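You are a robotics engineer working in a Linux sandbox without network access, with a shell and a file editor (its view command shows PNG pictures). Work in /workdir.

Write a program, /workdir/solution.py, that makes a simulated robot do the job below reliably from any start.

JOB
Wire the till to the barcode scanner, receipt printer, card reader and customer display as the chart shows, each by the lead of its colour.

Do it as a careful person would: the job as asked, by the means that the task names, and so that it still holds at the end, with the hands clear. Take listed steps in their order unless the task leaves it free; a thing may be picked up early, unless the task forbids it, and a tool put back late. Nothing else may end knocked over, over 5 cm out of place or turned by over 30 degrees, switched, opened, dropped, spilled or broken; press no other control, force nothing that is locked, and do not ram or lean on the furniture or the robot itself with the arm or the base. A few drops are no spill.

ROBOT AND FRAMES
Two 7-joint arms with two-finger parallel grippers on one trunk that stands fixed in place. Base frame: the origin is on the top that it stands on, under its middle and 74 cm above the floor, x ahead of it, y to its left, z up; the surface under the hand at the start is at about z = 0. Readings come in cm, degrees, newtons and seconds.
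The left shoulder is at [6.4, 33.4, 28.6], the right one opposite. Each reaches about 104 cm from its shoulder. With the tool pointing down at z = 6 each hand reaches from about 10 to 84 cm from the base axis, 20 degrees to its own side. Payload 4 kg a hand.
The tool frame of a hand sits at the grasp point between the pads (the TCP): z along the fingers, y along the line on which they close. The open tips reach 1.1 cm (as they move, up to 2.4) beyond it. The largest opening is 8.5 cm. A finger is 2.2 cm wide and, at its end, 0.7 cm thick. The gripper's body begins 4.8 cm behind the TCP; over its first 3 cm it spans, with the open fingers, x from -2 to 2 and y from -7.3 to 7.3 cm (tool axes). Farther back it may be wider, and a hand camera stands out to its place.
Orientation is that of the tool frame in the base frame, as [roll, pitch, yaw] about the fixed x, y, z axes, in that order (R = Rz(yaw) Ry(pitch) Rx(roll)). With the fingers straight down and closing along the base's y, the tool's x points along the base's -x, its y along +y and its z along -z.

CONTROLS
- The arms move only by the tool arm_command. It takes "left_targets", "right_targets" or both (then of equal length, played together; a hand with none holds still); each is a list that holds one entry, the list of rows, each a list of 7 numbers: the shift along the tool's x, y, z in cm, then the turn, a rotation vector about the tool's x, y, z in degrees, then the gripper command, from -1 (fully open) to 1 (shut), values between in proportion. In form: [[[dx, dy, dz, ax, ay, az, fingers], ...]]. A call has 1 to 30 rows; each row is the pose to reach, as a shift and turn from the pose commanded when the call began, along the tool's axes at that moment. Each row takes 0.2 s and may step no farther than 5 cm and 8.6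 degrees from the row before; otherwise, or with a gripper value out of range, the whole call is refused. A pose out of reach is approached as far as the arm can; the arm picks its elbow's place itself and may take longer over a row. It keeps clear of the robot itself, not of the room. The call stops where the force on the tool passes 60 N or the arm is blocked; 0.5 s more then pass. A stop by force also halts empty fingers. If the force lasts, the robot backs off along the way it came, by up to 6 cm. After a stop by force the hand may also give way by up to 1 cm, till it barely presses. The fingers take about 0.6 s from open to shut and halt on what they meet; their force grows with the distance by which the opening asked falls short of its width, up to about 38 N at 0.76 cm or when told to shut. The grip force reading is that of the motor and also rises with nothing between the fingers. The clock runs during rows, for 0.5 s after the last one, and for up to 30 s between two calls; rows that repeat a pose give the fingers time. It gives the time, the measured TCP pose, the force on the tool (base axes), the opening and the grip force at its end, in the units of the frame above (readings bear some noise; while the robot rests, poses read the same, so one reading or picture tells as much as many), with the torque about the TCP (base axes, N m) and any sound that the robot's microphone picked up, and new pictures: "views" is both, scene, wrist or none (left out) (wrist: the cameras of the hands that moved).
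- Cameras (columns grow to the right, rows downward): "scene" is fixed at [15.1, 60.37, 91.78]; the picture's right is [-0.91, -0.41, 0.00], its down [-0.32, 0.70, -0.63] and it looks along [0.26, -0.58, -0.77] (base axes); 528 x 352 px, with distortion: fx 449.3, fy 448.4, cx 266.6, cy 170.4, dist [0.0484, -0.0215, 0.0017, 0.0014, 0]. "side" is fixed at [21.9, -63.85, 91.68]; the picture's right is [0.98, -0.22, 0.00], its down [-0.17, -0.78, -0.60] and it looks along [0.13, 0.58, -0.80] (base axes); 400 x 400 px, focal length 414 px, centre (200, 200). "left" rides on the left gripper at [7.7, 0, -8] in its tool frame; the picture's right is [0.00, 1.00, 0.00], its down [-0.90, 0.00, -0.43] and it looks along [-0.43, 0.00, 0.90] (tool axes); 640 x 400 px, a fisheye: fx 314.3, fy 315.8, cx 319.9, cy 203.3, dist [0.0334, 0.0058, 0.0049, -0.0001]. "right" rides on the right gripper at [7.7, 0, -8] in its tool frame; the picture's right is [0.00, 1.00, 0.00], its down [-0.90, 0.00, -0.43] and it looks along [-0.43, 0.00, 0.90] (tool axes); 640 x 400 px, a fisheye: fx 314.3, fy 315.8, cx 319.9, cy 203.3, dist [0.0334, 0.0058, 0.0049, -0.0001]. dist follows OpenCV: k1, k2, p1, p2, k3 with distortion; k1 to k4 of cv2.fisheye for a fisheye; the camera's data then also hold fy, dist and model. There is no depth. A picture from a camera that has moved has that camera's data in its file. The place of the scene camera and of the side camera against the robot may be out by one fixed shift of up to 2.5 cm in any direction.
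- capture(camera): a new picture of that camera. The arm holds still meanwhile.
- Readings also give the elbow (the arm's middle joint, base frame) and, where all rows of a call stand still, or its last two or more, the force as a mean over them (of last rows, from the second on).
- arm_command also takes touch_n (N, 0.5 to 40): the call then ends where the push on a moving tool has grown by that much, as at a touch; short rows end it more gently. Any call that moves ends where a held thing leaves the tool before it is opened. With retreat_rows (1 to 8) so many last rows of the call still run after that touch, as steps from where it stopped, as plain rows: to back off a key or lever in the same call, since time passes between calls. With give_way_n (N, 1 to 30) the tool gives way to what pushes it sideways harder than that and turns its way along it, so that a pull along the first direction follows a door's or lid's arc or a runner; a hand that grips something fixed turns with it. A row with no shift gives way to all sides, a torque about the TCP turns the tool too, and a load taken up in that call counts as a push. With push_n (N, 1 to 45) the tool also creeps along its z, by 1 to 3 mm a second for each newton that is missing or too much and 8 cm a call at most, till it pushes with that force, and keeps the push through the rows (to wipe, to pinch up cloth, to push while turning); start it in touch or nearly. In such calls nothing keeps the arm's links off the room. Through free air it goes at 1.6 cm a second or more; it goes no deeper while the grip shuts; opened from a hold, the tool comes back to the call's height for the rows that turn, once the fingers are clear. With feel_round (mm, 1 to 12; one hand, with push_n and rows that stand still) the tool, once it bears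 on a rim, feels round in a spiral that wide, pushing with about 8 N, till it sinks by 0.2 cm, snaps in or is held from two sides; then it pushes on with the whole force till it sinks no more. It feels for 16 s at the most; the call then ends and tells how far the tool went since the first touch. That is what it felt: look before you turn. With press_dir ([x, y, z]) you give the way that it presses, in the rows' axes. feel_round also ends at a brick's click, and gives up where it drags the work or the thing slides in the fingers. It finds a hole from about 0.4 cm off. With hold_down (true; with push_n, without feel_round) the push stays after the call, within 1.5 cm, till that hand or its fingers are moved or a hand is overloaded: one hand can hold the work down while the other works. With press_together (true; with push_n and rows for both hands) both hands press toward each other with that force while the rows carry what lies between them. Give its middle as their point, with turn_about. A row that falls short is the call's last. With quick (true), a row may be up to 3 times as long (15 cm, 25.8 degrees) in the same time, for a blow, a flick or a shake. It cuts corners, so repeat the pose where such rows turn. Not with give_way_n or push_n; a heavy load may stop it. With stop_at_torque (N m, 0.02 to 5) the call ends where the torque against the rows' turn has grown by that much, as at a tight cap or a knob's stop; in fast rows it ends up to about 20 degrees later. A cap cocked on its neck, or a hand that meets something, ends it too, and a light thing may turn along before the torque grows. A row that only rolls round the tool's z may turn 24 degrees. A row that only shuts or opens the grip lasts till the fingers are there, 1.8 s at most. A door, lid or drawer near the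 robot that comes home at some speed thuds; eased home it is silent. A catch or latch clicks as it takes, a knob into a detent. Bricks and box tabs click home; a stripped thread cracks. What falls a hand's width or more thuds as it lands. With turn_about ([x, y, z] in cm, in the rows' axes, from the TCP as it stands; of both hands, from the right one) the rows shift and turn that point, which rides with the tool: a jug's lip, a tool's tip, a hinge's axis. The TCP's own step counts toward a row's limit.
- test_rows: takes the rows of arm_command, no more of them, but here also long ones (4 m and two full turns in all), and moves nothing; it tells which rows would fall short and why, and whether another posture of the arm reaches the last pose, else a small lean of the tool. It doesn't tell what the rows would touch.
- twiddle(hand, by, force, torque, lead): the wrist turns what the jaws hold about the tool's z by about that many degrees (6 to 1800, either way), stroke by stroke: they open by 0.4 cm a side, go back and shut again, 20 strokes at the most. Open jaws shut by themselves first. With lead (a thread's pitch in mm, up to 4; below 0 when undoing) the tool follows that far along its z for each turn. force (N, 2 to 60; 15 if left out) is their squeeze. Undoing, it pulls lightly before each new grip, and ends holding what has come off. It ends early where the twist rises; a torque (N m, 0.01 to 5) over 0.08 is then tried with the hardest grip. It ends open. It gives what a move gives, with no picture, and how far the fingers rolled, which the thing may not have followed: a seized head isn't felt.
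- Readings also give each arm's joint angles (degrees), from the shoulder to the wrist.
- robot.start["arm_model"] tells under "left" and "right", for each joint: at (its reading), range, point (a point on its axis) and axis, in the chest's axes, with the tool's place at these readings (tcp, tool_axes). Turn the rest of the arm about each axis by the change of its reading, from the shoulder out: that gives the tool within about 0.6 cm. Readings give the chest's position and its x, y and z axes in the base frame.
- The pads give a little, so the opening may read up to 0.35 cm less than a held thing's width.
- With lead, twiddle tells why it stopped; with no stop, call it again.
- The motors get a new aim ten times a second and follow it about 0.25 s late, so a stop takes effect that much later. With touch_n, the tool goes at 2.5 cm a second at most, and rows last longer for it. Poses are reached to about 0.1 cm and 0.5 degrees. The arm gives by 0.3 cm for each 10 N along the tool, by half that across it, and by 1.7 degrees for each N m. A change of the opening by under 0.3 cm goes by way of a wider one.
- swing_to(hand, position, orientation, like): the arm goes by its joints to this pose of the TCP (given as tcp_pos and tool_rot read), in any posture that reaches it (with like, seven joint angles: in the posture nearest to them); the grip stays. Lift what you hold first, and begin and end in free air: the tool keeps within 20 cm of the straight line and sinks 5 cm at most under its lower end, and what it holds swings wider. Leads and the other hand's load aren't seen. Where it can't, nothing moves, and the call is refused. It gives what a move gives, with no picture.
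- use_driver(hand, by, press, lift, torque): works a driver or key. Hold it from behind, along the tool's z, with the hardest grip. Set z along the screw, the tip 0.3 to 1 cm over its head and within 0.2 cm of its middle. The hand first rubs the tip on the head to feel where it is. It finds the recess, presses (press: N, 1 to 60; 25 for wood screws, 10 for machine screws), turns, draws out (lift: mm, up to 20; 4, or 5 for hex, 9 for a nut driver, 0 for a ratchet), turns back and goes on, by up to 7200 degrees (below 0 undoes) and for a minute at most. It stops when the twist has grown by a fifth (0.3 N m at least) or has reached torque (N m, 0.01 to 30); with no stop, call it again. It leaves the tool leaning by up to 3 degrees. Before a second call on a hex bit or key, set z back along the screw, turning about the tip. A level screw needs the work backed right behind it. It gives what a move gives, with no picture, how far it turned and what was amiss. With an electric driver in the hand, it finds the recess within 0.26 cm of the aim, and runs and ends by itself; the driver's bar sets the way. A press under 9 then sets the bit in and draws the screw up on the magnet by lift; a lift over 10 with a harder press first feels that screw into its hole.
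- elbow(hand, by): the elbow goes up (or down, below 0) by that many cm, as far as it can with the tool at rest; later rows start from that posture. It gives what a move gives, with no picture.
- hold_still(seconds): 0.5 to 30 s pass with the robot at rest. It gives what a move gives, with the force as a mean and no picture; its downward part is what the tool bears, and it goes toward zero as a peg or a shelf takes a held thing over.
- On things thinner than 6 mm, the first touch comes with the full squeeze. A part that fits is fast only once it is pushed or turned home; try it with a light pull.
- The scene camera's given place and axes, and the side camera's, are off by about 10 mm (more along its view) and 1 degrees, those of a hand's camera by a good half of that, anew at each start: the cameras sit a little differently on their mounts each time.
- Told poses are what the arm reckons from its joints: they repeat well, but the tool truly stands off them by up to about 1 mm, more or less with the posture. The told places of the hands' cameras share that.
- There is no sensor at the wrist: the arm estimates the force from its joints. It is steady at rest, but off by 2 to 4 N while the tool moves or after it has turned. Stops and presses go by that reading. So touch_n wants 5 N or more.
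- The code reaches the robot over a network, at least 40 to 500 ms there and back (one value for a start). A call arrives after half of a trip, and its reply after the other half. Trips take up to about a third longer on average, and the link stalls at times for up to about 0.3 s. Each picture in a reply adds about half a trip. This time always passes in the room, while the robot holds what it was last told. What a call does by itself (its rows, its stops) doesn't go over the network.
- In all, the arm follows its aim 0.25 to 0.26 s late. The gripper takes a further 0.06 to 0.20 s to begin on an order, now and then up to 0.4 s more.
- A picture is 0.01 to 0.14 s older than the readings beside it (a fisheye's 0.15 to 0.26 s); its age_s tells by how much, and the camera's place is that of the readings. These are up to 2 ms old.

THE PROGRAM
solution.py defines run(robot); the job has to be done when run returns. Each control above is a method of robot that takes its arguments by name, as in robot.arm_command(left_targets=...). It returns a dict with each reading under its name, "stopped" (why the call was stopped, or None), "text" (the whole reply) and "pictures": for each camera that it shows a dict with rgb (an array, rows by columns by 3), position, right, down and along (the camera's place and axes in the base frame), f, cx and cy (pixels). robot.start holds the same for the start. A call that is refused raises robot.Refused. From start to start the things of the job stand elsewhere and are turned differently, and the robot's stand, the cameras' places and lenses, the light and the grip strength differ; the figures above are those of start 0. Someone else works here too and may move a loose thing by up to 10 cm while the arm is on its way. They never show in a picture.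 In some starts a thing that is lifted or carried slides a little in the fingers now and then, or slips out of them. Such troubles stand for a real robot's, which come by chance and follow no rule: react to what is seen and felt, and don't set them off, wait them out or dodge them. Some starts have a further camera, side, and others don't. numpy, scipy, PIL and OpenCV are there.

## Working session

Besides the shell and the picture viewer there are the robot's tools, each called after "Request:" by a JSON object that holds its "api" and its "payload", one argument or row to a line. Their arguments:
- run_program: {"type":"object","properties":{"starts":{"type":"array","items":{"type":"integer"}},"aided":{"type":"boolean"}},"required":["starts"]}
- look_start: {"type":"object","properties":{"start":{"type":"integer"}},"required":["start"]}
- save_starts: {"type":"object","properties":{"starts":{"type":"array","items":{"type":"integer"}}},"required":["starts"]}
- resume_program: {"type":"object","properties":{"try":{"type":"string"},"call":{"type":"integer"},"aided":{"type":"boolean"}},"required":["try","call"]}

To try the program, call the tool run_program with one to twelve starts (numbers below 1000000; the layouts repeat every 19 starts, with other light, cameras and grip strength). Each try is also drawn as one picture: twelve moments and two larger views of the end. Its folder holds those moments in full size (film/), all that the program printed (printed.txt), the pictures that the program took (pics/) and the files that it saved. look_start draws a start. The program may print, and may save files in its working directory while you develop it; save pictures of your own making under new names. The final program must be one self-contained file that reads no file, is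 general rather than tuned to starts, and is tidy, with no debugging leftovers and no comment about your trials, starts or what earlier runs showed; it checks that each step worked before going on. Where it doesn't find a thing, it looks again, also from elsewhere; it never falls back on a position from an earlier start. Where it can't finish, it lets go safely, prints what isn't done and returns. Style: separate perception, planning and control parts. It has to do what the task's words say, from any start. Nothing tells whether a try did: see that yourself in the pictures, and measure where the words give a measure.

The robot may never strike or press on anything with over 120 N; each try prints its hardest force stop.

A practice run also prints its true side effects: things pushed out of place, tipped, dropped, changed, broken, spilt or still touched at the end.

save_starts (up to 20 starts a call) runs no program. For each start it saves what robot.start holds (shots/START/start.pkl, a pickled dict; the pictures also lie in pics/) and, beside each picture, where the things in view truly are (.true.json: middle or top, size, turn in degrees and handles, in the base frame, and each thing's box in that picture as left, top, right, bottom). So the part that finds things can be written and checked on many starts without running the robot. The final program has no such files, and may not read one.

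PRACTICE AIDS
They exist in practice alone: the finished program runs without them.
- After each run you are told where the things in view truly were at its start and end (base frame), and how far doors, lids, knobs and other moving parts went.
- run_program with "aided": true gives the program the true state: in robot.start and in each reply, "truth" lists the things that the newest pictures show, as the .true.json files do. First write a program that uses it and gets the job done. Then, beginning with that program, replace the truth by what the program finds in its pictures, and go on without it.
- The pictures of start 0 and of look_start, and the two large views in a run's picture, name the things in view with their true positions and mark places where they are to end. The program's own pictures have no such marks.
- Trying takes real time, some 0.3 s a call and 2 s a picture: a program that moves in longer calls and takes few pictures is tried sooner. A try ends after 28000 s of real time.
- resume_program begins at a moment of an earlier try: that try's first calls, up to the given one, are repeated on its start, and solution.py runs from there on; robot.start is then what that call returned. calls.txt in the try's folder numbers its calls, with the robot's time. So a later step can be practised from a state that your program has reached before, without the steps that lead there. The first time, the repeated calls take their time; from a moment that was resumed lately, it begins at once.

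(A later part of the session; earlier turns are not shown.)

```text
truly, at the end (base frame, cm): red lead middle [28.5, 26.4, 0.9]; red plug middle [41.6, 6.9, 2.8], turned -90.0 degrees; red plug middle [41.7, 46.0, 2.8], turned -90.0 degrees; yellow lead middle [24.8, 21.6, 1.1]; yellow plug middle [41.5, 18.5, 2.8], turned -90.0 degrees; yellow plug middle [39.9, 31.2, 2.8], turned -88.0 degrees; blue lead middle [25.9, 1.9, 1.0]; blue plug middle [41.7, 12.7, 2.8], turned -89.0 degrees; blue plug middle [41.8, -10.0, 2.8], turned -89.0 degrees; green lead middle [30.1, -14.9, 1.5]; green plug middle [41.7, -25.1, 2.8], turned -90.0 degrees; green plug middle [41.6, 1.1, 2.8], turned -93.0 degrees; receipt printer middle [47.9, 31.5, 4.7], turned -88.0 degrees; barcode scanner middle [49.6, 46.0, 6.6], turned -90.0 degrees; till middle [49.5, 9.9, 9.7], turned -90.0 degrees; wiring chart middle [70.5, 43.0, 13.3], turned -87.0 degrees
e', 'device') [22.4 21.6  0.7] -71 0.95 ('right', 4.0)
#237   grip [-0.1  0.   0. ] 3.2 1.61 width 1.59
#241   sight True [ 40.04 -10.11   2.8 ] 1.5 [ 40.08 -10.18   2.8 ] 1.6
#244   slip [ 0.03 -0.21] 1.59
#244   line up [ 0.02 -0.04 -0.    0.    0.   -0.  ]
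#247   push {'push_n': 20.0} [ 2.05 -0.03 -0.09  0.1   0.3   0.09] [-3.7, 2.0, -1.3] 
      #248 arm_command snap None
#248   push {'push_n': 20.0} [ 2.81  0.14 -0.03 -0.01  1.4   0.49] [-20.2, 2.6, 3.5] snap
#252   check ('blue', 'device') -0.2
#252 ('yellow', 'till') [32.8  3.5  0.5] 98 0.91 ('left', 5.8)
#265   grip [-0.3  0.  -0. ] 3.3 0.0 width 1.68
#269   sight True [42.8  18.76  2.82] 0.2 [42.79 18.72  2.81] 0.2
#272   slip [-0.09 -2.48] 1.71
#272   line up [-0.07 -0.18 -0.    0.    0.    0.  ]
      #275 arm_command snap None
#275   push {'push_n': 20.0} [-0.24  0.01  0.06  0.5   1.2  -0.08] [-21.3, -0.1, 11.3] snap
#279   check ('yellow', 'till') 0.12
#279 ('yellow', 'device') [27.5  7.7  0.6] 60 0.91 ('right', 5.7)
#290   grip [-0.7  0.  -0. ] 3.3 0.05 width 1.68
#295   sight True [40.93 31.15  2.8 ] 2.1 [40.96 31.14  2.8 ] 2.3
#298   slip [-0.02  1.69] 1.71
#298   line up [ 0.09 -0.03 -0.    0.    0.   -0.  ]
      #301 arm_command snap None
#301   push {'push_n': 20.0} [ 0.2   0.2   0.01 -0.2   1.    0.31] [-17.0, -4.9, 6.1] snap
#305   check ('yellow', 'device') 0.01
#318   check ('blue', 'device') -0.19
#318   check ('green', 'device') -0.22
#321   check ('yellow', 'till') 0.12
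#321   check ('blue', 'till') 0.02
#321   check ('green', 'till') None
#323   check ('red', 'till') 0.03
#327   check ('yellow', 'device') 0.14
#327   check ('red', 'device') -0.1
#329 search {'green'} [33. 10. 24.]
#329 ('green', 'till') [ 34.3 -23.3   0.6] 60 0.91 ('left', 3.8)
#337   grip [-0.3 -0.  -0. ] 2.8 0.0 width 1.19
#341   sight True [42.88  1.31  2.8 ] 0.2 [42.88  1.28  2.8 ] 0.2
#344   slip [ 0.04 -1.18] 1.19
#344   line up [ 0.01 -0.11 -0.    0.    0.    0.  ]
      #347 arm_command snap None
#347   push {'push_n': 20.0} [-0.08  0.01 -0.04  0.6   1.2  -0.38] [-20.8, 3.4, 5.3] snap
#351   check ('green', 'till') -0.03
#356   check ('blue', 'device') -0.1
#356   check ('green', 'device') -0.32
#358   check ('yellow', 'till') 0.06
#358   check ('blue', 'till') -0.04
#358   check ('green', 'till') -0.11
#360   check ('red', 'till') -0.04
#366   check ('yellow', 'device') 0.13
#366   check ('red', 'device') -0.11
#366 All four leads are plugged in at both ends.
wall 940 cpu 77 sim 813.0 calls 367 pics 74

start 46: the program ran to its end; ended at 579 s after 282 calls; force stops 0; side effects: none; picture: runs/015_start46/film.png
truly, at the start (base frame, cm): red lead middle [29.1, -15.9, 0.3]; red plug middle [25.9, 0.6, 0.6], turned 19.0 degrees; red plug middle [21.3, -0.9, 0.6], turned 19.0 degrees; yellow lead middle [36.3, -25.5, 0.4]; yellow plug middle [36.6, -8.6, 0.6], turned 13.0 degrees; yellow plug middle [31.9, -9.7, 0.6], turned 13.0 degrees; blue lead middle [17.8, 31.3, 0.3]; blue plug middle [23.9, 15.4, 0.7], turned -167.0 degrees; blue plug middle [19.2, 14.3, 0.7], turned -167.0 degrees; green lead middle [34.1, 24.1, 0.3]; green plug middle [34.1, 7.3, 0.6], turned 172.0 degrees; green plug middle [29.3, 8.0, 0.6], turned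 172.0 degrees; receipt printer middle [49.5, 27.5, 4.7], turned -90.0 degrees; barcode scanner middle [49.5, 41.0, 6.6], turned -90.0 degrees; card reader middle [46.7, -14.6, 4.0], turned -95.0 degrees; till middle [47.6, 4.8, 9.7], turned -90.0 degrees
truly, at the end (base frame, cm): red lead middle [27.6, 21.4, 0.8]; red plug middle [39.7, 1.9, 2.8], turned -90.0 degrees; red plug middle [41.6, 41.0, 2.7], turned -89.0 degrees; yellow lead middle [26.0, 18.0, 1.1]; yellow plug middle [41.6, 27.5, 2.8], turned -90.0 degrees; yellow plug middle [39.7, 13.5, 2.7], turned -90.0 degrees; blue lead middle [24.8, -3.6, 1.4]; blue plug middle [39.9, 7.7, 2.8], turned -90.0 degrees; blue plug middle [41.5, -14.2, 2.8], turned -95.0 degrees; green lead middle [27.0, -17.1, 1.2]; green plug middle [41.7, -29.7, 2.8], turned -90.0 degrees; green plug middle [39.8, -3.9, 2.8], turned -89.0 degrees; receipt printer middle [49.6, 27.5, 4.7], turned -90.0 degrees; barcode scanner middle [49.6, 41.0, 6.6], turned -90.0 degrees; till middle [47.7, 4.8, 9.7], turned -90.0 degrees; wiring chart middle [71.2, 41.4, 13.3], turned -90.0 degrees
3.9  0.  -0. ] 1.6 0.12 width 0.24
#162 ('blue', 'till') [26.7 18.3  0.7] -77 0.72 ('right', 2.0)
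#170   grip [-0.3  0.  -0. ] 3.2 0.0 width 1.6
#174   sight True [41.02  7.65  2.8 ] 0.4 [41.01  7.65  2.8 ] 0.4
#177   slip [ 0.03 -0.97] 1.6
#177   line up [-0.03 -0.02 -0.    0.    0.    0.  ]
      #180 arm_command snap None
#180   push {'push_n': 20.0} [-0.13  0.02  0.05 -0.4   1.3   0.42] [-20.2, -5.0, 8.4] snap
#184   check ('blue', 'till') -0.0
#184 ('blue', 'device') [23.1 16.3  0.7] -45 0.96 ('right', 3.0)
#191   grip [-0.4  0.  -0. ] 3.2 0.62 width 1.63
#195   sight True [ 40.14 -14.     2.76] -5.0 [ 40.12 -14.01   2.77] -5.1
#198   slip [-0.12  2.17] 1.6
#198   line up [ 0.02 -0.03 -0.    0.    0.    0.  ]
#201   push {'push_n': 20.0} [ 1.62 -0.01 -0.04  0.1   0.3  -0.31] [-4.8, 1.2, 0.5] 
      #202 arm_command snap None
#202   push {'push_n': 20.0} [ 2.32 -0.07  0.03 -0.2   1.4  -0.11] [-20.4, 0.9, 6.1] snap
#206   check ('blue', 'device') -0.15
#206 ('yellow', 'till') [31.3 -8.1  0.6] 106 0.92 ('left', 4.1)
#217   grip [-0.4 -0.   0. ] 3.3 0.1 width 1.73
#221   sight True [40.99 13.46  2.79] 0.4 [40.98 13.45  2.79] 0.4
#224   slip [-0.17  3.83] 1.73
#224   line up [-0.06 -0.01 -0.    0.    0.    0.  ]
      #227 arm_command snap None
#227   push {'push_n': 20.0} [ 0.06  0.02 -0.03  0.4   1.3  -0.08] [-19.3, 1.6, 4.9] snap
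#231   check ('yellow', 'till') 0.12
#231 ('yellow', 'device') [39.1 -6.8  0.6] 47 0.9 ('left', 4.6)
#233   shift 0.08 [37.1 -9.   2.4] [28.6 -2.1  2.4] left 0.93
#237   grip [-2.9 -0.   3. ] 2.4 0.0 width 0.65
#243 ('yellow', 'device') [30.5  0.1  0.6] 48 0.72 ('left', 4.0)
#246   stale [(array([30.7,  0.5,  0.6]), 77, 0.94)]
#246 ('yellow', 'device') [30.7  0.5  0.6] 77 0.94 ('left', 4.2)
#253   grip [-0.3  0.  -0. ] 3.3 0.0 width 1.73
#257   sight True [42.94 27.52  2.79] 0.1 [42.93 27.51  2.79] 0.1
#260   slip [0.01 0.02] 1.73
#260   line up [-0.03 -0.   -0.    0.    0.    0.  ]
      #263 arm_command snap None
#263   push {'push_n': 20.0} [-0.    0.    0.02  0.2   1.1  -0.24] [-18.7, -1.7, 5.0] snap
#267   check ('yellow', 'device') -0.02
#271   check ('blue', 'device') -0.11
#271   check ('green', 'device') -0.09
#275   check ('yellow', 'till') 0.14
#275   check ('blue', 'till') -0.01
#275   check ('green', 'till') -0.02
#277   check ('red', 'till') 0.06
#282   check ('red', 'device') -0.04
#282   check ('yellow', 'device') -0.04
#282 All four leads are plugged in at both ends.
wall 737 cpu 63 sim 579.2 calls 283 pics 59

start 52: the program ran to its end; ended at 1123 s after 453 calls; force stops 0; side effects: none; picture: runs/015_start52/film.png
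truly, at the start (base frame, cm): red lead middle [18.0, -1.5, 0.3]; red plug middle [24.2, 14.1, 0.6], turned -14.0 degrees; red plug middle [19.6, 15.2, 0.6], turned -14.0 degrees; yellow lead middle [22.7, 11.2, 0.6]; yellow plug middle [36.5, 20.3, 0.6], turned -48.0 degrees; yellow plug middle [33.3, 23.9, 0.6], turned -48.0 degrees; blue lead middle [62.6, 44.8, 0.4]; blue plug middle [49.4, 34.2, 0.7], turned 122.0 degrees; blue plug middle [46.8, 38.3, 0.7], turned 121.0 degrees; green lead middle [56.5, 34.5, 0.3]; green plug middle [44.0, 23.0, 0.6], turned 126.0 degrees; green plug middle [41.6, 27.2, 0.6], turned 125.0 degrees; card reader middle [32.1, -5.2, 4.0], turned -150.0 degrees; till middle [49.1, 7.4, 9.7], turned -135.0 degrees; customer display middle [24.7, -17.0, 7.3], turned -135.0 degrees
truly, at the end (base frame, cm): red lead middle [44.6, 26.3, 1.1]; red plug middle [67.0, 37.1, 2.8], turned -134.0 degrees; red plug middle [41.5, 10.9, 2.8], turned -135.0 degrees; yellow lead middle [39.0, 26.7, 1.4]; yellow plug middle [57.6, 29.2, 2.9], turned -137.0 degrees; yellow plug middle [49.6, 19.1, 2.9], turned -133.0 degrees; blue lead middle [31.5, 21.4, 1.0]; blue plug middle [45.8, 14.9, 2.8], turned -136.0 degrees; blue plug middle [28.8, 0.5, 2.8], turned -150.0 degrees; green lead middle [21.0, 11.3, 1.1]; green plug middle [37.4, 6.8, 2.8], turned -135.0 degrees; green plug middle [19.6, -10.5, 2.8], turned -140.0 degrees; barcode scanner middle [72.6, 31.6, 6.6], turned -134.0 degrees; customer display middle [24.9, -16.6, 7.3], turned -138.0 degrees; receipt printer middle [63.0, 23.3, 4.7], turned -137.0 degrees; card reader middle [32.7, -6.2, 4.0], turned -150.0 degrees
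#335   sight True [66.48 37.51  2.78] -44.3 [66.5  37.51  2.79] -44.3
#338   slip [0.01 1.9 ] 1.72
#338   line up [ 0.13 -0.01 -0.    0.    0.   -0.  ]
      #341 arm_command snap None
#341   push {'push_n': 20.0} [ 1.81  0.08  0.03  0.1   0.3  -0.12] [-4.4, 3.2, 2.5] snap
#345   check ('red', 'device') 0.14
#345 ('yellow', 'till') [30.7 20.7  0.6] 74 0.88 ('right', 10.0)
#359   grip [-0.1  0.  -0. ] 2.45 0.79 width 1.72
#363   sight True [50.53 18.35  2.79] -44.9 [50.56 18.31  2.79] -44.9
#366   slip [-0.03 -5.3 ] 1.72
#366   line up [ 0.2  -0.01 -0.    0.    0.    0.  ]
      #369 arm_command snap None
#369   push {'push_n': 20.0} [-0.25 -0.03  0.09  0.29  1.5   0.74] [-11.4, 14.7, -0.4] snap
#373   check ('yellow', 'till') -0.15
#373 ('yellow', 'device') [26.2 17.6  0.5] 114 0.64 ('left', 22.3)
#389   grip [-0.1  0.  -0. ] 2.45 1.44 width 1.72
#394   sight True [58.14 28.39  2.81] -46.5 [58.13 28.39  2.81] -46.5
#397   slip [-0.45  8.99] 1.72
#397   SETBACK the yellow plug has slipped in the fingers
#399   put away [54.2 37.   0.6]
#405 ('yellow', 'device') [54.2 37.   0.6] -46 0.72 ('left', 7.1)
#407   stale [(array([53.3, 37.6,  0.6]), -8, 0.93)]
#407 ('yellow', 'device') [53.3 37.6  0.6] -8 0.93 ('left', 8.5)
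#414   grip [-0.4  0.  -0. ] 3.3 0.0 width 1.68
#418   sight True [58.13 28.39  2.81] -46.5 [58.13 28.39  2.81] -46.6
#421   slip [-0.   -2.01] 1.68
#421   line up [ 0.05  0.01 -0.    0.    0.    0.  ]
      #424 arm_command snap None
#424   push {'push_n': 20.0} [ 0.08  0.08  0.03 -0.01  1.3   0.55] [-14.8, 12.0, 5.5] snap
#428   check ('yellow', 'device') -0.0
#433   check ('blue', 'device') -0.29
#433   check ('green', 'device') None
#435   check ('green', 'till') -0.3
#435   check ('green', 'device') None
#437   check ('green', 'device') None
#437   swing refused swing_to was refused: it found no way there; nothing moved right [ 10. -14.  20.] [ -26.   27. -116.  136. -156.  -53. -152.] [ 14. -25.  23.] [ -65.   41. -146.  140. -162.  -72. -149.]
#440   check ('blue', 'till') -0.04
#440   check ('yellow', 'device') -0.01
#440   swing refused swing_to was refused: it found no way there; nothing moved right [ 13. -21.  22.] [ -46.   39. -134.  139. -155.  -67. -156.] [ 15. -30.  24.] [ -87.   45. -149.  138. -163.  -80. -145.]
#443   check ('red', 'till') 0.07
#443   check ('yellow', 'till') 0.05
#451   check ('red', 'device') 0.16
#451 Not done: the green lead isn't seen to be home in the device
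wall 1284 cpu 114 sim 1123.2 calls 452 pics 84

start 43: the program ran to its end; ended at 1027 s after 441 calls; force stops 0; side effects: none; picture: runs/015_start43/film.png
truly, at the start (base frame, cm): red lead middle [30.0, -11.6, 0.3]; red plug middle [24.9, 4.4, 0.6], turned 26.0 degrees; red plug middle [20.5, 2.3, 0.6], turned 26.0 degrees; yellow lead middle [37.5, -12.4, 0.4]; yellow plug middle [37.1, 4.7, 0.6], turned 31.0 degrees; yellow plug middle [33.0, 2.3, 0.6], turned 31.0 degrees; blue lead middle [30.8, 44.9, 0.3]; blue plug middle [35.6, 28.6, 0.7], turned -172.0 degrees; blue plug middle [30.8, 27.9, 0.7], turned -172.0 degrees; green lead middle [34.9, 34.2, 0.3]; green plug middle [36.9, 19.5, 0.6], turned -152.0 degrees; green plug middle [32.7, 17.2, 0.6], turned -152.0 degrees; barcode scanner middle [46.5, 45.2, 6.6], turned -92.0 degrees; card reader middle [46.6, -12.0, 4.0], turned -96.0 degrees; receipt printer middle [49.5, 32.5, 4.7], turned -90.0 degrees; till middle [49.5, 10.0, 9.7], turned -90.0 degrees
truly, at the end (base frame, cm): red lead middle [30.4, 25.9, 2.1]; red plug middle [41.5, 45.3, 2.8], turned -92.0 degrees; red plug middle [41.6, 7.1, 2.8], turned -90.0 degrees; yellow lead middle [27.2, 20.2, 0.9]; yellow plug middle [41.6, 18.7, 2.7], turned -90.0 degrees; yellow plug middle [41.6, 32.5, 2.8], turned -90.0 degrees; blue lead middle [25.5, 2.2, 1.1]; blue plug middle [41.9, 12.9, 2.8], turned -90.0 degrees; blue plug middle [40.6, -11.3, 2.8], turned -96.0 degrees; green lead middle [33.1, -2.6, 1.4]; green plug middle [41.7, -24.1, 2.8], turned -91.0 degrees; green plug middle [41.7, 1.3, 2.8], turned -89.0 degrees; barcode scanner middle [49.5, 45.1, 6.6], turned -92.0 degrees; receipt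 printer middle [49.6, 32.5, 4.7], turned -90.0 degrees; wiring chart middle [71.5, 37.4, 13.3], turned -90.0 degrees; till middle [49.6, 10.0, 9.7], turned -90.0 degrees
 8 (left hand): it sank and bears again, or is held from two sides; the commanded pose is now the measured one
#318   push {'push_n': 24.0, 'feel_round': 4.0} [ 0.29  0.   -0.52  1.7   1.5   0.12] [-4.0, -1.0, -2.2] snap
#322   check ('blue', 'till') -0.06
#322 ('red', 'till') [25.1  4.7  0.6] 113 0.94 ('left', 4.8)
#324   shift 0.11 [26.3  1.7  2.4] [20.9 -0.7  2.4] left 0.95
#328   grip [-3.4 -0.1  3. ] 1.6 0.14 width 0.59
#334 ('red', 'till') [23.5  3.8  0.6] 107 0.95 ('left', 3.5)
#342   grip [-0.4  0.  -0. ] 3.3 0.0 width 1.71
#346   sight True [42.89  7.18  2.8 ] -0.0 [42.91  7.16  2.8 ] -0.0
#349   slip [0.09 5.99] 1.71
#349   line up [ 0.04 -0.1  -0.    0.    0.    0.  ]
      #352 arm_command snap None
#352   push {'push_n': 20.0} [ 0.16 -0.01 -0.02  0.01  1.3  -0.55] [-19.3, 0.3, 6.4] snap
#356   check ('red', 'till') -0.02
#356 ('red', 'device') [18.5  4.7  0.6] 137 0.93 ('left', 13.1)
#363   grip [-1.  0. -0.] 3.3 0.12 width 1.71
#370   sight True [39.85 45.42  2.77] -1.8 [39.87 45.42  2.78] -1.8
#373   slip [-0.04  4.77] 1.67
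#373   line up [ 0.03 -0.05 -0.    0.    0.    0.  ]
#376   push {'push_n': 20.0} [ 1.5  -0.03 -0.02  0.3   0.2   0.01] [-8.4, 3.4, -0.6] 
      #377 arm_command snap None
#377   push {'push_n': 20.0} [ 3.11 -0.01  0.    0.3   0.9  -0.09] [-17.0, 1.1, 2.2] snap
#381   check ('red', 'device') 0.09
#385   check ('blue', 'device') -0.08
#387   check ('green', 'till') -0.12
#387   check ('green', 'device') 0.22
#393   check ('yellow', 'till') None
#393   check ('red', 'till') -0.01
#395   check ('yellow', 'device') 0.23
#395   check ('blue', 'till') -0.04
#398   check ('red', 'device') 0.09
#401 search {'yellow'} [33. 10. 24.]
#401 ('yellow', 'till') [34.5 20.6  0.5] 57 0.92 ('left', 3.4)
#408   grip [-0.4  0.   0. ] 3.3 0.0 width 1.67
#412   sight True [42.91 18.71  2.8 ] -0.0 [42.94 18.7   2.79] -0.0
#415   slip [0.02 1.66] 1.71
#415   line up [ 0.01 -0.03 -0.    0.    0.    0.  ]
      #418 arm_command snap None
#418   push {'push_n': 20.0} [-0.08 -0.02  0.13  0.1   1.2   0.05] [-19.7, -0.7, 7.8] snap
#422   check ('yellow', 'till') 0.04
#427   check ('blue', 'device') -0.08
#433   check ('green', 'till') -0.04
#433   check ('green', 'device') 0.28
#435   check ('yellow', 'till') 0.08
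#435   check ('red', 'till') -0.03
#437   check ('yellow', 'device') 0.25
#437   check ('blue', 'till') -0.05
#441   check ('red', 'device') 0.12
#441 All four leads are plugged in at both ends.
wall 1466 cpu 376 sim 1027.2 calls 442 pics 82

start 47: the program ran to its end; ended at 504 s after 237 calls; force stops 0; side effects: none; picture: runs/015_start47/film.png
truly, at the start (base frame, cm): red lead middle [31.0, -24.5, 0.3]; red plug middle [24.5, -9.0, 0.6], turned 31.0 degrees; red plug middle [20.4, -11.4, 0.6], turned 31.0 degrees; yellow lead middle [35.9, -17.0, 0.4]; yellow plug middle [33.9, 0.0, 0.6], turned 29.0 degrees; yellow plug middle [29.7, -2.3, 0.6], turned 29.0 degrees; blue lead middle [24.6, 26.8, 0.3]; blue plug middle [26.6, 9.9, 0.7], turned 179.0 degrees; blue plug middle [21.8, 10.0, 0.7], turned 179.0 degrees; green lead middle [33.7, 29.1, 0.3]; green plug middle [34.9, 12.3, 0.6], turned 176.0 degrees; green plug middle [30.1, 12.6, 0.6], turned 176.0 degrees; card reader middle [49.5, -21.0, 4.0], turned -90.0 degrees; receipt printer middle [47.3, 22.6, 4.7], turned -94.0 degrees; customer display middle [49.5, -34.5, 7.3], turned -90.0 degrees; till middle [49.5, 0.0, 9.7], turned -90.0 degrees
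truly, at the end (base frame, cm): red lead middle [28.4, 16.0, 1.2]; red plug middle [41.6, -2.9, 2.8], turned -90.0 degrees; red plug middle [41.6, 36.0, 2.8], turned -90.0 degrees; yellow lead middle [24.9, 16.5, 0.8]; yellow plug middle [41.6, 8.7, 2.8], turned -90.0 degrees; yellow plug middle [40.5, 23.1, 2.8], turned -94.0 degrees; blue lead middle [26.1, -8.6, 0.8]; blue plug middle [41.8, 2.9, 2.8], turned -90.0 degrees; blue plug middle [41.8, -21.1, 2.8], turned -90.0 degrees; green lead middle [26.2, -20.5, 1.0]; green plug middle [41.7, -8.7, 2.8], turned -90.0 degrees; green plug middle [41.6, -34.5, 2.7], turned -89.0 degrees; receipt printer middle [48.4, 22.6, 4.7], turned -94.0 degrees; barcode scanner middle [49.5, 36.0, 6.6], turned -90.0 degrees; till middle [49.6, 0.0, 9.7], turned -90.0 degrees; wiring chart middle [70.1, 32.6, 13.3], turned -92.0 degrees
'blue', 'device') [21.5 10.1  0.7] -68 0.96 ('right', 4.8)
#115   grip [-0.7  0.  -0. ] 3.2 0.05 width 1.59
#120   sight True [ 42.84 -21.04   2.79] 0.5 [ 42.87 -21.02   2.8 ] 0.4
#123   slip [-0.2  2.8] 1.59
#123   line up [ 0.01  0.02 -0.    0.    0.   -0.  ]
      #126 arm_command snap None
#126   push {'push_n': 20.0} [-0.1  -0.08  0.05 -0.2   1.1   0.08] [-19.0, 4.3, 5.4] snap
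#130   check ('blue', 'device') -0.23
#130 ('red', 'till') [24.2 -8.8  0.6] 121 0.94 ('left', 4.8)
#141   grip [-0.3  0.   0. ] 3.3 0.0 width 1.71
#145   sight True [42.89 -2.88  2.78] 0.1 [42.91 -2.85  2.78] 0.1
#148   slip [0.06 2.47] 1.71
#148   line up [ 0.04  0.02 -0.    0.    0.    0.  ]
      #151 arm_command snap None
#151   push {'push_n': 20.0} [ 0.04 -0.03  0.04  0.6   1.1  -0.5 ] [-20.0, 1.4, 3.8] snap
#155   check ('red', 'till') -0.04
#155 ('red', 'device') [ 20.3 -11.3   0.6] 121 0.93 ('left', 8.0)
#162   grip [-0.1  0.   0. ] 2.45 0.12 width 1.71
#169   sight True [42.87 36.01  2.74] 0.0 [42.89 36.01  2.76] 0.0
#172   slip [0.08 1.55] 1.71
#172   line up [ 0.05 -0.03 -0.    0.    0.   -0.  ]
      #175 arm_command snap None
#175   push {'push_n': 20.0} [0.08 0.03 0.05 0.1  1.6  0.08] [-21.6, -0.9, 8.1] snap
#179   check ('red', 'device') 0.1
#179 ('green', 'till') [34.9 12.2  0.6] -94 0.94 ('right', 4.3)
#190   grip [-0.3  0.  -0. ] 2.8 0.0 width 1.19
#194   sight True [42.88 -8.69  2.79] 0.1 [42.91 -8.7   2.8 ] 0.1
#197   slip [-0.01 -1.04] 1.19
#197   line up [ 0.11  0.   -0.    0.    0.   -0.  ]
      #200 arm_command snap None
#200   push {'push_n': 20.0} [-0.16 -0.03 -0.03 -0.5   1.2   0.21] [-20.0, 1.1, 6.0] snap
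#204   check ('green', 'till') -0.14
#204 ('green', 'device') [29.2 11.2  0.6] -54 0.93 ('right', 5.8)
#211   grip [-1.3  0.  -0. ] 1.95 0.31 width 1.16
#217   sight True [ 42.9  -34.56   2.79] 0.2 [ 42.91 -34.56   2.79] 0.1
#220   slip [ 0.04 -0.15] 1.16
#220   line up [-0.    0.06 -0.    0.    0.    0.  ]
      #223 arm_command snap None
#223   push {'push_n': 20.0} [ 0.09 -0.03 -0.18 -0.1   1.7   0.25] [-18.9, 1.8, 2.6] snap
#227   check ('green', 'device') -0.0
#229   check ('blue', 'device') -0.17
#229   check ('green', 'device') 0.02
#232   check ('blue', 'till') -0.07
#232   check ('yellow', 'till') -0.01
#232   check ('green', 'till') -0.15
#234   check ('red', 'till') -0.08
#237   check ('yellow', 'device') 0.06
#237   check ('red', 'device') 0.12
#237 All four leads are plugged in at both ends.
wall 660 cpu 56 sim 504.2 calls 238 pics 54

start 48: the program ran to its end; ended at 947 s after 377 calls; force stops 0; side effects: none; picture: runs/015_start48/film.png
truly, at the start (base frame, cm): red lead middle [28.7, -6.5, 0.3]; red plug middle [32.7, 10.1, 0.6], turned 20.0 degrees; red plug middle [28.2, 8.4, 0.6], turned 20.0 degrees; yellow lead middle [36.3, -20.1, 0.3]; yellow plug middle [36.2, -2.9, 0.6], turned 23.0 degrees; yellow plug middle [31.7, -4.8, 0.6], turned 23.0 degrees; blue lead middle [22.6, 35.3, 0.3]; blue plug middle [25.1, 18.4, 0.7], turned -180.0 degrees; blue plug middle [20.3, 18.4, 0.7], turned -180.0 degrees; green lead middle [32.8, 36.0, 0.3]; green plug middle [35.3, 19.4, 0.6], turned -180.0 degrees; green plug middle [30.4, 19.3, 0.6], turned -180.0 degrees; card reader middle [49.5, -11.0, 4.0], turned -90.0 degrees; receipt printer middle [46.9, 32.4, 4.7], turned -82.0 degrees; barcode scanner middle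 [46.2, 46.2, 6.6], turned -92.0 degrees; wiring chart middle [69.8, 38.2, 13.3], turned -87.0 degrees
truly, at the end (base frame, cm): red lead middle [28.8, 26.0, 1.5]; red plug middle [41.5, 46.1, 2.8], turned -88.0 degrees; red plug middle [41.5, 7.1, 2.8], turned 90.0 degrees; yellow lead middle [24.2, 23.9, 1.8]; yellow plug middle [41.6, 18.7, 2.8], turned -90.0 degrees; yellow plug middle [38.9, 31.3, 2.8], turned -82.0 degrees; blue lead middle [26.0, 2.0, 1.0]; blue plug middle [41.8, 12.9, 2.8], turned -90.0 degrees; blue plug middle [41.9, -11.0, 2.8], turned -90.0 degrees; green lead middle [32.2, -3.0, 1.1]; green plug middle [41.6, 1.3, 2.8], turned -90.0 degrees; green plug middle [41.5, -24.3, 2.7], turned -90.0 degrees; barcode scanner middle [49.5, 46.1, 6.6], turned -91.0 degrees; receipt printer middle [46.9, 32.4, 4.7], turned -82.0 degrees; wiring chart middle [69.8, 38.2, 13.3], turned -87.0 degrees; till middle [49.5, 10.0, 9.7], turned -90.0 degrees
  -0. ] 2.8 0.0 width 1.22
#251   sight True [ 40.7  -24.33   2.8 ] 1.2 [ 40.73 -24.34   2.79] 1.2
#254   slip [-0.16  1.05] 1.15
#254   line up [ 0.05 -0.02 -0.    0.    0.   -0.  ]
#257   push {'push_n': 20.0} [ 1.66  0.02 -0.05  0.1   0.6   0.12] [-10.4, -1.1, 1.5] 
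      #258 arm_command snap None
#258   push {'push_n': 20.0} [ 1.81  0.03 -0.01 -0.1   1.1   0.02] [-19.7, 0.0, 4.6] snap
#262   check ('green', 'device') -0.2
#262 ('red', 'device') [29.  21.6  0.6] 78 0.94 ('left', 12.6)
#270   grip [-1.  0.  0.] 2.45 0.91 width 1.66
#276   sight True [39.42 46.29  2.79] -1.9 [39.44 46.32  2.79] -1.7
#279   slip [0.09 1.77] 1.73
#279   line up [ 0.05  0.06 -0.    0.    0.    0.  ]
#282   push {'push_n': 20.0} [ 1.27 -0.03  0.02  0.2   0.4  -0.21] [-9.9, 4.5, -1.4] 
      #283 arm_command snap None
#283   push {'push_n': 20.0} [ 3.42 -0.08 -0.02  0.2   0.6  -0.11] [-12.8, 2.1, 2.6] snap
#287   check ('red', 'device') 0.17
#287 ('red', 'till') [29.2 22.   0.5] 39 0.88 ('right', 3.0)
#297   grip [-1.3 -0.   0. ] 2.45 0.1 width 1.09
#297   handover ('left', array([31., 22., 16.]), 7.0, 5.0)
#311   grip [ 1.2 -0.   0. ] 2.5 0.0 width 1.09
#324   taken 1.66 1.09 [-0.2, -2.0, -0.1] [-1.1, 4.2, 0.0] [-0.02 -0.14 -0.06  0.1  -0.42  0.  ]
#330   sight True [42.73  7.2   2.77] 0.3 [42.74  7.19  2.78] 0.3
#333   slip [0.2  1.59] 1.66
#333   line up [ 0.13 -0.11 -0.    0.    0.    0.  ]
      #336 arm_command snap None
#336   push {'push_n': 20.0} [ 0.06  0.01  0.   -0.4   1.3   0.24] [-20.6, -5.5, 5.9] snap
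#340   check ('red', 'till') -0.1
#340 ('blue', 'device') [15.1 21.4  0.7] -116 0.94 ('right', 5.6)
#342   stale [(array([14.5, 21.7,  0.7]), -148, 0.96)]
#342 ('blue', 'device') [14.5 21.7  0.7] -148 0.96 ('right', 4.2)
#349   grip [-1.3  0.  -0. ] 2.35 0.6 width 1.6
#353   sight True [ 42.82 -10.89   2.79] 0.1 [ 42.81 -10.92   2.8 ] 0.2
#356   slip [ 0.03 -4.49] 1.6
#356   line up [-0.03 -0.1  -0.    0.    0.   -0.  ]
      #359 arm_command snap None
#359   push {'push_n': 20.0} [-0.18 -0.03 -0.12 -0.1   1.3   0.41] [-20.0, -0.1, 6.2] snap
#363   check ('blue', 'device') -0.38
#365   check ('blue', 'device') -0.4
#365   check ('green', 'device') -0.24
#367   check ('blue', 'till') -0.12
#367   check ('green', 'till') -0.08
#367   check ('yellow', 'till') -0.01
#369   check ('red', 'till') -0.04
#375   check ('yellow', 'device') 0.23
#377   check ('red', 'device') 0.17
#377 All four leads are plugged in at both ends.
wall 1075 cpu 100 sim 946.8 calls 378 pics 73

start 49: the program ran to its end; ended at 2012 s after 705 calls; force stops 1, the hardest at 325 N; side effects: none; picture: runs/015_start49/film.png
truly, at the start (base frame, cm): red lead middle [26.0, -18.5, 0.3]; red plug middle [28.7, -1.9, 0.6], turned -1.0 degrees; red plug middle [23.9, -1.8, 0.6], turned -1.0 degrees; yellow lead middle [36.6, -5.1, 0.3]; yellow plug middle [37.9, 12.0, 0.6], turned 16.0 degrees; yellow plug middle [33.3, 10.7, 0.6], turned 16.0 degrees; blue lead middle [29.6, 43.3, 0.5]; blue plug middle [27.3, 26.4, 0.7], turned 169.0 degrees; blue plug middle [22.1, 28.0, 0.7], turned 163.0 degrees; green lead middle [29.9, 40.3, 0.3]; green plug middle [38.8, 26.0, 0.6], turned -162.0 degrees; green plug middle [34.3, 24.1, 0.6], turned -159.0 degrees; barcode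 scanner middle [47.0, 47.4, 6.6], turned -85.0 degrees; wiring chart middle [70.8, 46.8, 13.3], turned -91.0 degrees; card reader middle [46.1, -11.2, 4.0], turned -88.0 degrees; receipt printer middle [49.5, 32.5, 4.7], turned -90.0 degrees
truly, at the end (base frame, cm): red lead middle [28.1, 26.7, 1.3]; red plug middle [41.6, 7.1, 2.8], turned -90.0 degrees; red plug middle [40.9, 46.8, 2.8], turned -84.0 degrees; yellow lead middle [26.5, 26.2, 1.1]; yellow plug middle [41.5, 32.5, 2.7], turned -90.0 degrees; yellow plug middle [41.6, 18.7, 2.8], turned -90.0 degrees; blue lead middle [29.8, 43.5, 0.3]; blue plug middle [25.3, 26.6, 0.8], turned 161.0 degrees; blue plug middle [22.6, 29.0, 0.7], turned 162.0 degrees; green lead middle [31.5, 23.2, 1.5]; green plug middle [28.5, 4.3, 0.6], turned -114.0 degrees; green plug middle [30.3, 21.9, 0.6], turned -155.0 degrees; receipt printer middle [49.5, 32.5, 4.7], turned -90.0 degrees; barcode scanner middle [48.8, 47.6, 6.6], turned -84.0 degrees; till middle [49.6, 10.0, 9.7], turned -90.0 degrees
changed by as much as was asked; the commanded pose now lies on the row's line, as far along as the tool got
#617   SETBACK the right fingers came down on something
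#618 ('blue', 'till') [25.5 26.7  0.7] -108 0.96 ('right', 2.5)
      #624 arm_command None stopped in row 8 (right hand): the force on the tool changed by as much as was asked; the commanded pose now lies on the row's line, as far along as the tool got
#624   SETBACK the right fingers came down on something
#625 ('green', 'device') [30.9 22.2  0.6] -62 0.94 ('right', 4.0)
#632   grip [-0.4  0.   0. ] 1.95 2.02 width 3.19
#632   roll 0.0
#632   SETBACK the fingers don't hold the green plug by its sides
#634 ('blue', 'device') [22.8 29.2  0.7] -107 0.95 ('right', 4.2)
#636   shift 1.43 [23.3 31.   2.8] [19.3 35.4  2.8] right 0.96
      #639 arm_command None stopped in row 8 (right hand): the force on the tool changed by as much as was asked; the commanded pose now lies on the row's line, as far along as the tool got
#639   SETBACK the right fingers came down on something
#640 ('blue', 'till') [25.6 26.8  0.7] -108 0.96 ('right', 2.4)
      #646 arm_command None stopped in row 8 (right hand): the force on the tool changed by as much as was asked; the commanded pose now lies on the row's line, as far along as the tool got
#646   SETBACK the right fingers came down on something
#647 ('green', 'device') [30.8 22.1  0.6] -62 0.95 ('right', 4.0)
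#649   shift 0.08 [29.3 24.7  2.4] [33.3 24.7  2.4] right 0.94
#653   grip [-2.9 -0.   3. ] 1.6 0.07 width 3.19
#659 ('green', 'device') [35.9 23.4  0.6] -27 0.72 ('right', 3.0)
#662   stale [(array([30.6, 22. ,  0.6]), -63, 0.95)]
#662   shift 0.03 [35.4 14.9  2.4] [25.4 10.2  2.4] left 0.72
#673   grip [  3.5  -7.8 112.1] 2.4 0.0 width 0.19
      #675 arm_command pop None
#681 ('blue', 'device') [22.5 29.   0.7] -107 0.93 ('right', 6.8)
#690   shift 1.69 [23.8 32.5  2.4] [18.3 34.9  2.4] right 0.95
#694   grip [-3.4  0.1 -6. ] 2.4 1.73 width 3.19
#700 ('blue', 'device') [17.3 31.6  0.7] -107 0.72 ('right', 4.4)
#701   swing refused swing_to was refused: it found no way there; nothing moved right [18. 35. 18.] [ 80.  63.  -0.  25.   0.  92. -13.] [16. 28. 18.] [ 78.  48.  -6.  57.   5.  76. -10.]
#702   SETBACK the right hand was held up on its way
#702 Not done: the blue lead isn't seen to be home in the till; the blue lead isn't seen to be home in the device; the green lead isn't seen to be home in the device
wall 2319 cpu 211 sim 2011.9 calls 703 pics 110
```

```bash
cd /workdir; grep -v "check\|line up\|sight True\|slip \[" runs/015_start49/printed.txt | sed -n 14,75p | cut -c1-230
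```

```text
#37 ('yellow', 'till') [33.3 10.7  0.6] 106 0.93 ('left', 6.3)
#47   grip [-0.4 -0.  -0. ] 3.3 0.0 width 1.71
      #57 arm_command snap None
#57   push {'push_n': 20.0} [-0.05  0.   -0.03  0.5   1.2  -0.07] [-19.8, 0.3, 4.6] snap
#61 ('yellow', 'device') [37.9 12.1  0.6] 104 0.93 ('left', 5.5)
#63   rake 0.3 [39.9 12.   2.6] [36.8 12.   2.6] left 0.94
#69 ('yellow', 'device') [35.9 12.   0.6] 104 0.94 ('left', 5.6)
#77   grip [-0.3  0.  -0. ] 3.3 0.0 width 1.71
      #88 arm_command snap None
#88   push {'push_n': 20.0} [ 0.02 -0.03 -0.01  0.2   1.1   0.02] [-20.6, -1.1, 6.5] snap
#92 ('blue', 'till') [27.2 26.7  0.7] -100 0.94 ('right', 5.1)
      #105 arm_command None stopped in row 1 (right hand): the force on the tool passed its limit at 325 N (the readings are from after the stop); the commanded pose is now the measured one
#105   grip [-0.1 -0.  -0. ] 2.35 1.03 width 1.56
#106   SETBACK the right hand was held up on its way
#110 ('green', 'till') [34.5 24.2  0.6] -69 0.95 ('right', 3.2)
      #116 arm_command None stopped in row 9 (right hand): the force on the tool changed by as much as was asked; the commanded pose now lies on the row's line, as far along as the tool got
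#116   SETBACK the right fingers came down on something
#117 ('green', 'device') [34.4 24.2  0.6] -70 0.95 ('right', 3.1)
      #123 arm_command None stopped in row 8 (right hand): the force on the tool changed by as much as was asked; the commanded pose now lies on the row's line, as far along as the tool got
#123   SETBACK the right fingers came down on something
#124 ('red', 'till') [28.9 -1.8  0.6] 89 0.91 ('left', 5.2)
#140   grip [-0.4  0.  -0. ] 3.3 0.0 width 1.71
      #150 arm_command snap None
#150   push {'push_n': 20.0} [-0.04 -0.01 -0.02  0.41  1.3  -0.47] [-21.0, 1.6, 3.1] snap
#154 ('red', 'device') [23.9  1.8  0.6] 53 0.94 ('left', 7.5)
#161   grip [-0.3  0.   0. ] 3.3 0.0 width 1.67
      #174 arm_command snap None
#174   push {'push_n': 20.0} [ 1.73 -0.07  0.01 -0.2   0.2  -0.01] [-4.3, 0.5, 1.6] snap
#178 ('blue', 'device') [22.2 28.2  0.7] -114 0.96 ('right', 6.5)
      #190 arm_command None stopped in row 7 (right hand): the force on the tool changed by as much as was asked; the commanded pose now lies on the row's line, as far along as the tool got
#190   SETBACK the right fingers came down on something
#191 ('blue', 'till') [27.4 26.2  0.7] -106 0.93 ('right', 2.3)
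      #197 arm_command None stopped in row 7 (right hand): the force on the tool changed by as much as was asked; the commanded pose now lies on the row's line, as far along as the tool got
#197   SETBACK the right fingers came down on something
#198 ('green', 'till') [34.6 24.2  0.6] -70 0.95 ('right', 2.4)
#200   shift 0.08 [33.4 26.9  2.4] [29.8 25.4  2.4] right 0.95
#204   grip [-2.9 -0.   3. ] 2.4 0.0 width 1.94
#210 ('green', 'till') [32.2 23.7  0.6] -35 0.72 ('right', 1.8)
#213   stale [(array([34.2, 24.1,  0.6]), -68, 0.95), (array([38.8, 26. ,  0.6]), -73, 0.95)]
#213 ('green', 'till') [34.2 24.1  0.6] -68 0.95 ('right', 2.0)
#215   shift 0.1 [34.5 23.6  2.6] [33.1 27.3  2.6] right 0.95
#218   SETBACK the right fingers came down on something
#219 ('green', 'device') [34.3 24.2  0.6] -69 0.95 ('right', 2.9)
#221   shift 0.1 [34.6 22.3  2.6] [33.3 26.1  2.6] right 0.95
      #224 arm_command None stopped in row 9 (right hand): the force on the tool changed by as much as was asked; the commanded pose now lies on the row's line, as far along as the tool got
#224   SETBACK the right fingers came down on something
#225 ('blue', 'device') [22.2 28.3  0.7] -116 0.9 ('right', 4.6)
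      #231 arm_command None stopped in row 7 (right hand): the force on the tool changed by as much as was asked; the commanded pose now lies on the row's line, as far along as the tool got
#231   SETBACK the right fingers came down on something
#232 ('blue', 'till') [27.3 26.2  0.7] -109 0.93 ('right', 2.3)
      #238 arm_command None stopped in row 7 (right hand): the force on the tool changed by as much as was asked; the commanded pose now lies on the row's line, as far along as the tool got
#238   SETBACK the right fingers came down on something
#239 ('green', 'till') [34.1 24.   0.6] -71 0.95 ('right', 2.3)
#241   shift 0.16 [32.7 27.7  2.4] [23.5 17.1  2.4] right 0.95
#245   grip [-3.9 -0.  -0. ] 2.4 0.0 width 2.7
#251 ('green', 'till') [22.5 13.3  0.6] -106 0.72 ('right', 2.6)
#254   stale [(array([38.9, 26.1,  0.6]), -73, 0.95)]
#254 ('blue', 'device') [22.3 28.4  0.7] -114 0.89 ('right', 4.6)
#256   shift 0.39 [21.9 27.4  2.8] [18.5 32.3  2.8] right 0.97
      #259 arm_command None stopped in row 8 (right hand): the force on the tool changed by as much as was asked; the commanded pose now lies on the row's line, as far along as the tool got
#259   SETBACK the right fingers came down on something
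#260 ('green', 'till') [34.1 24.   0.6] -70 0.95 ('right', 2.5)
```

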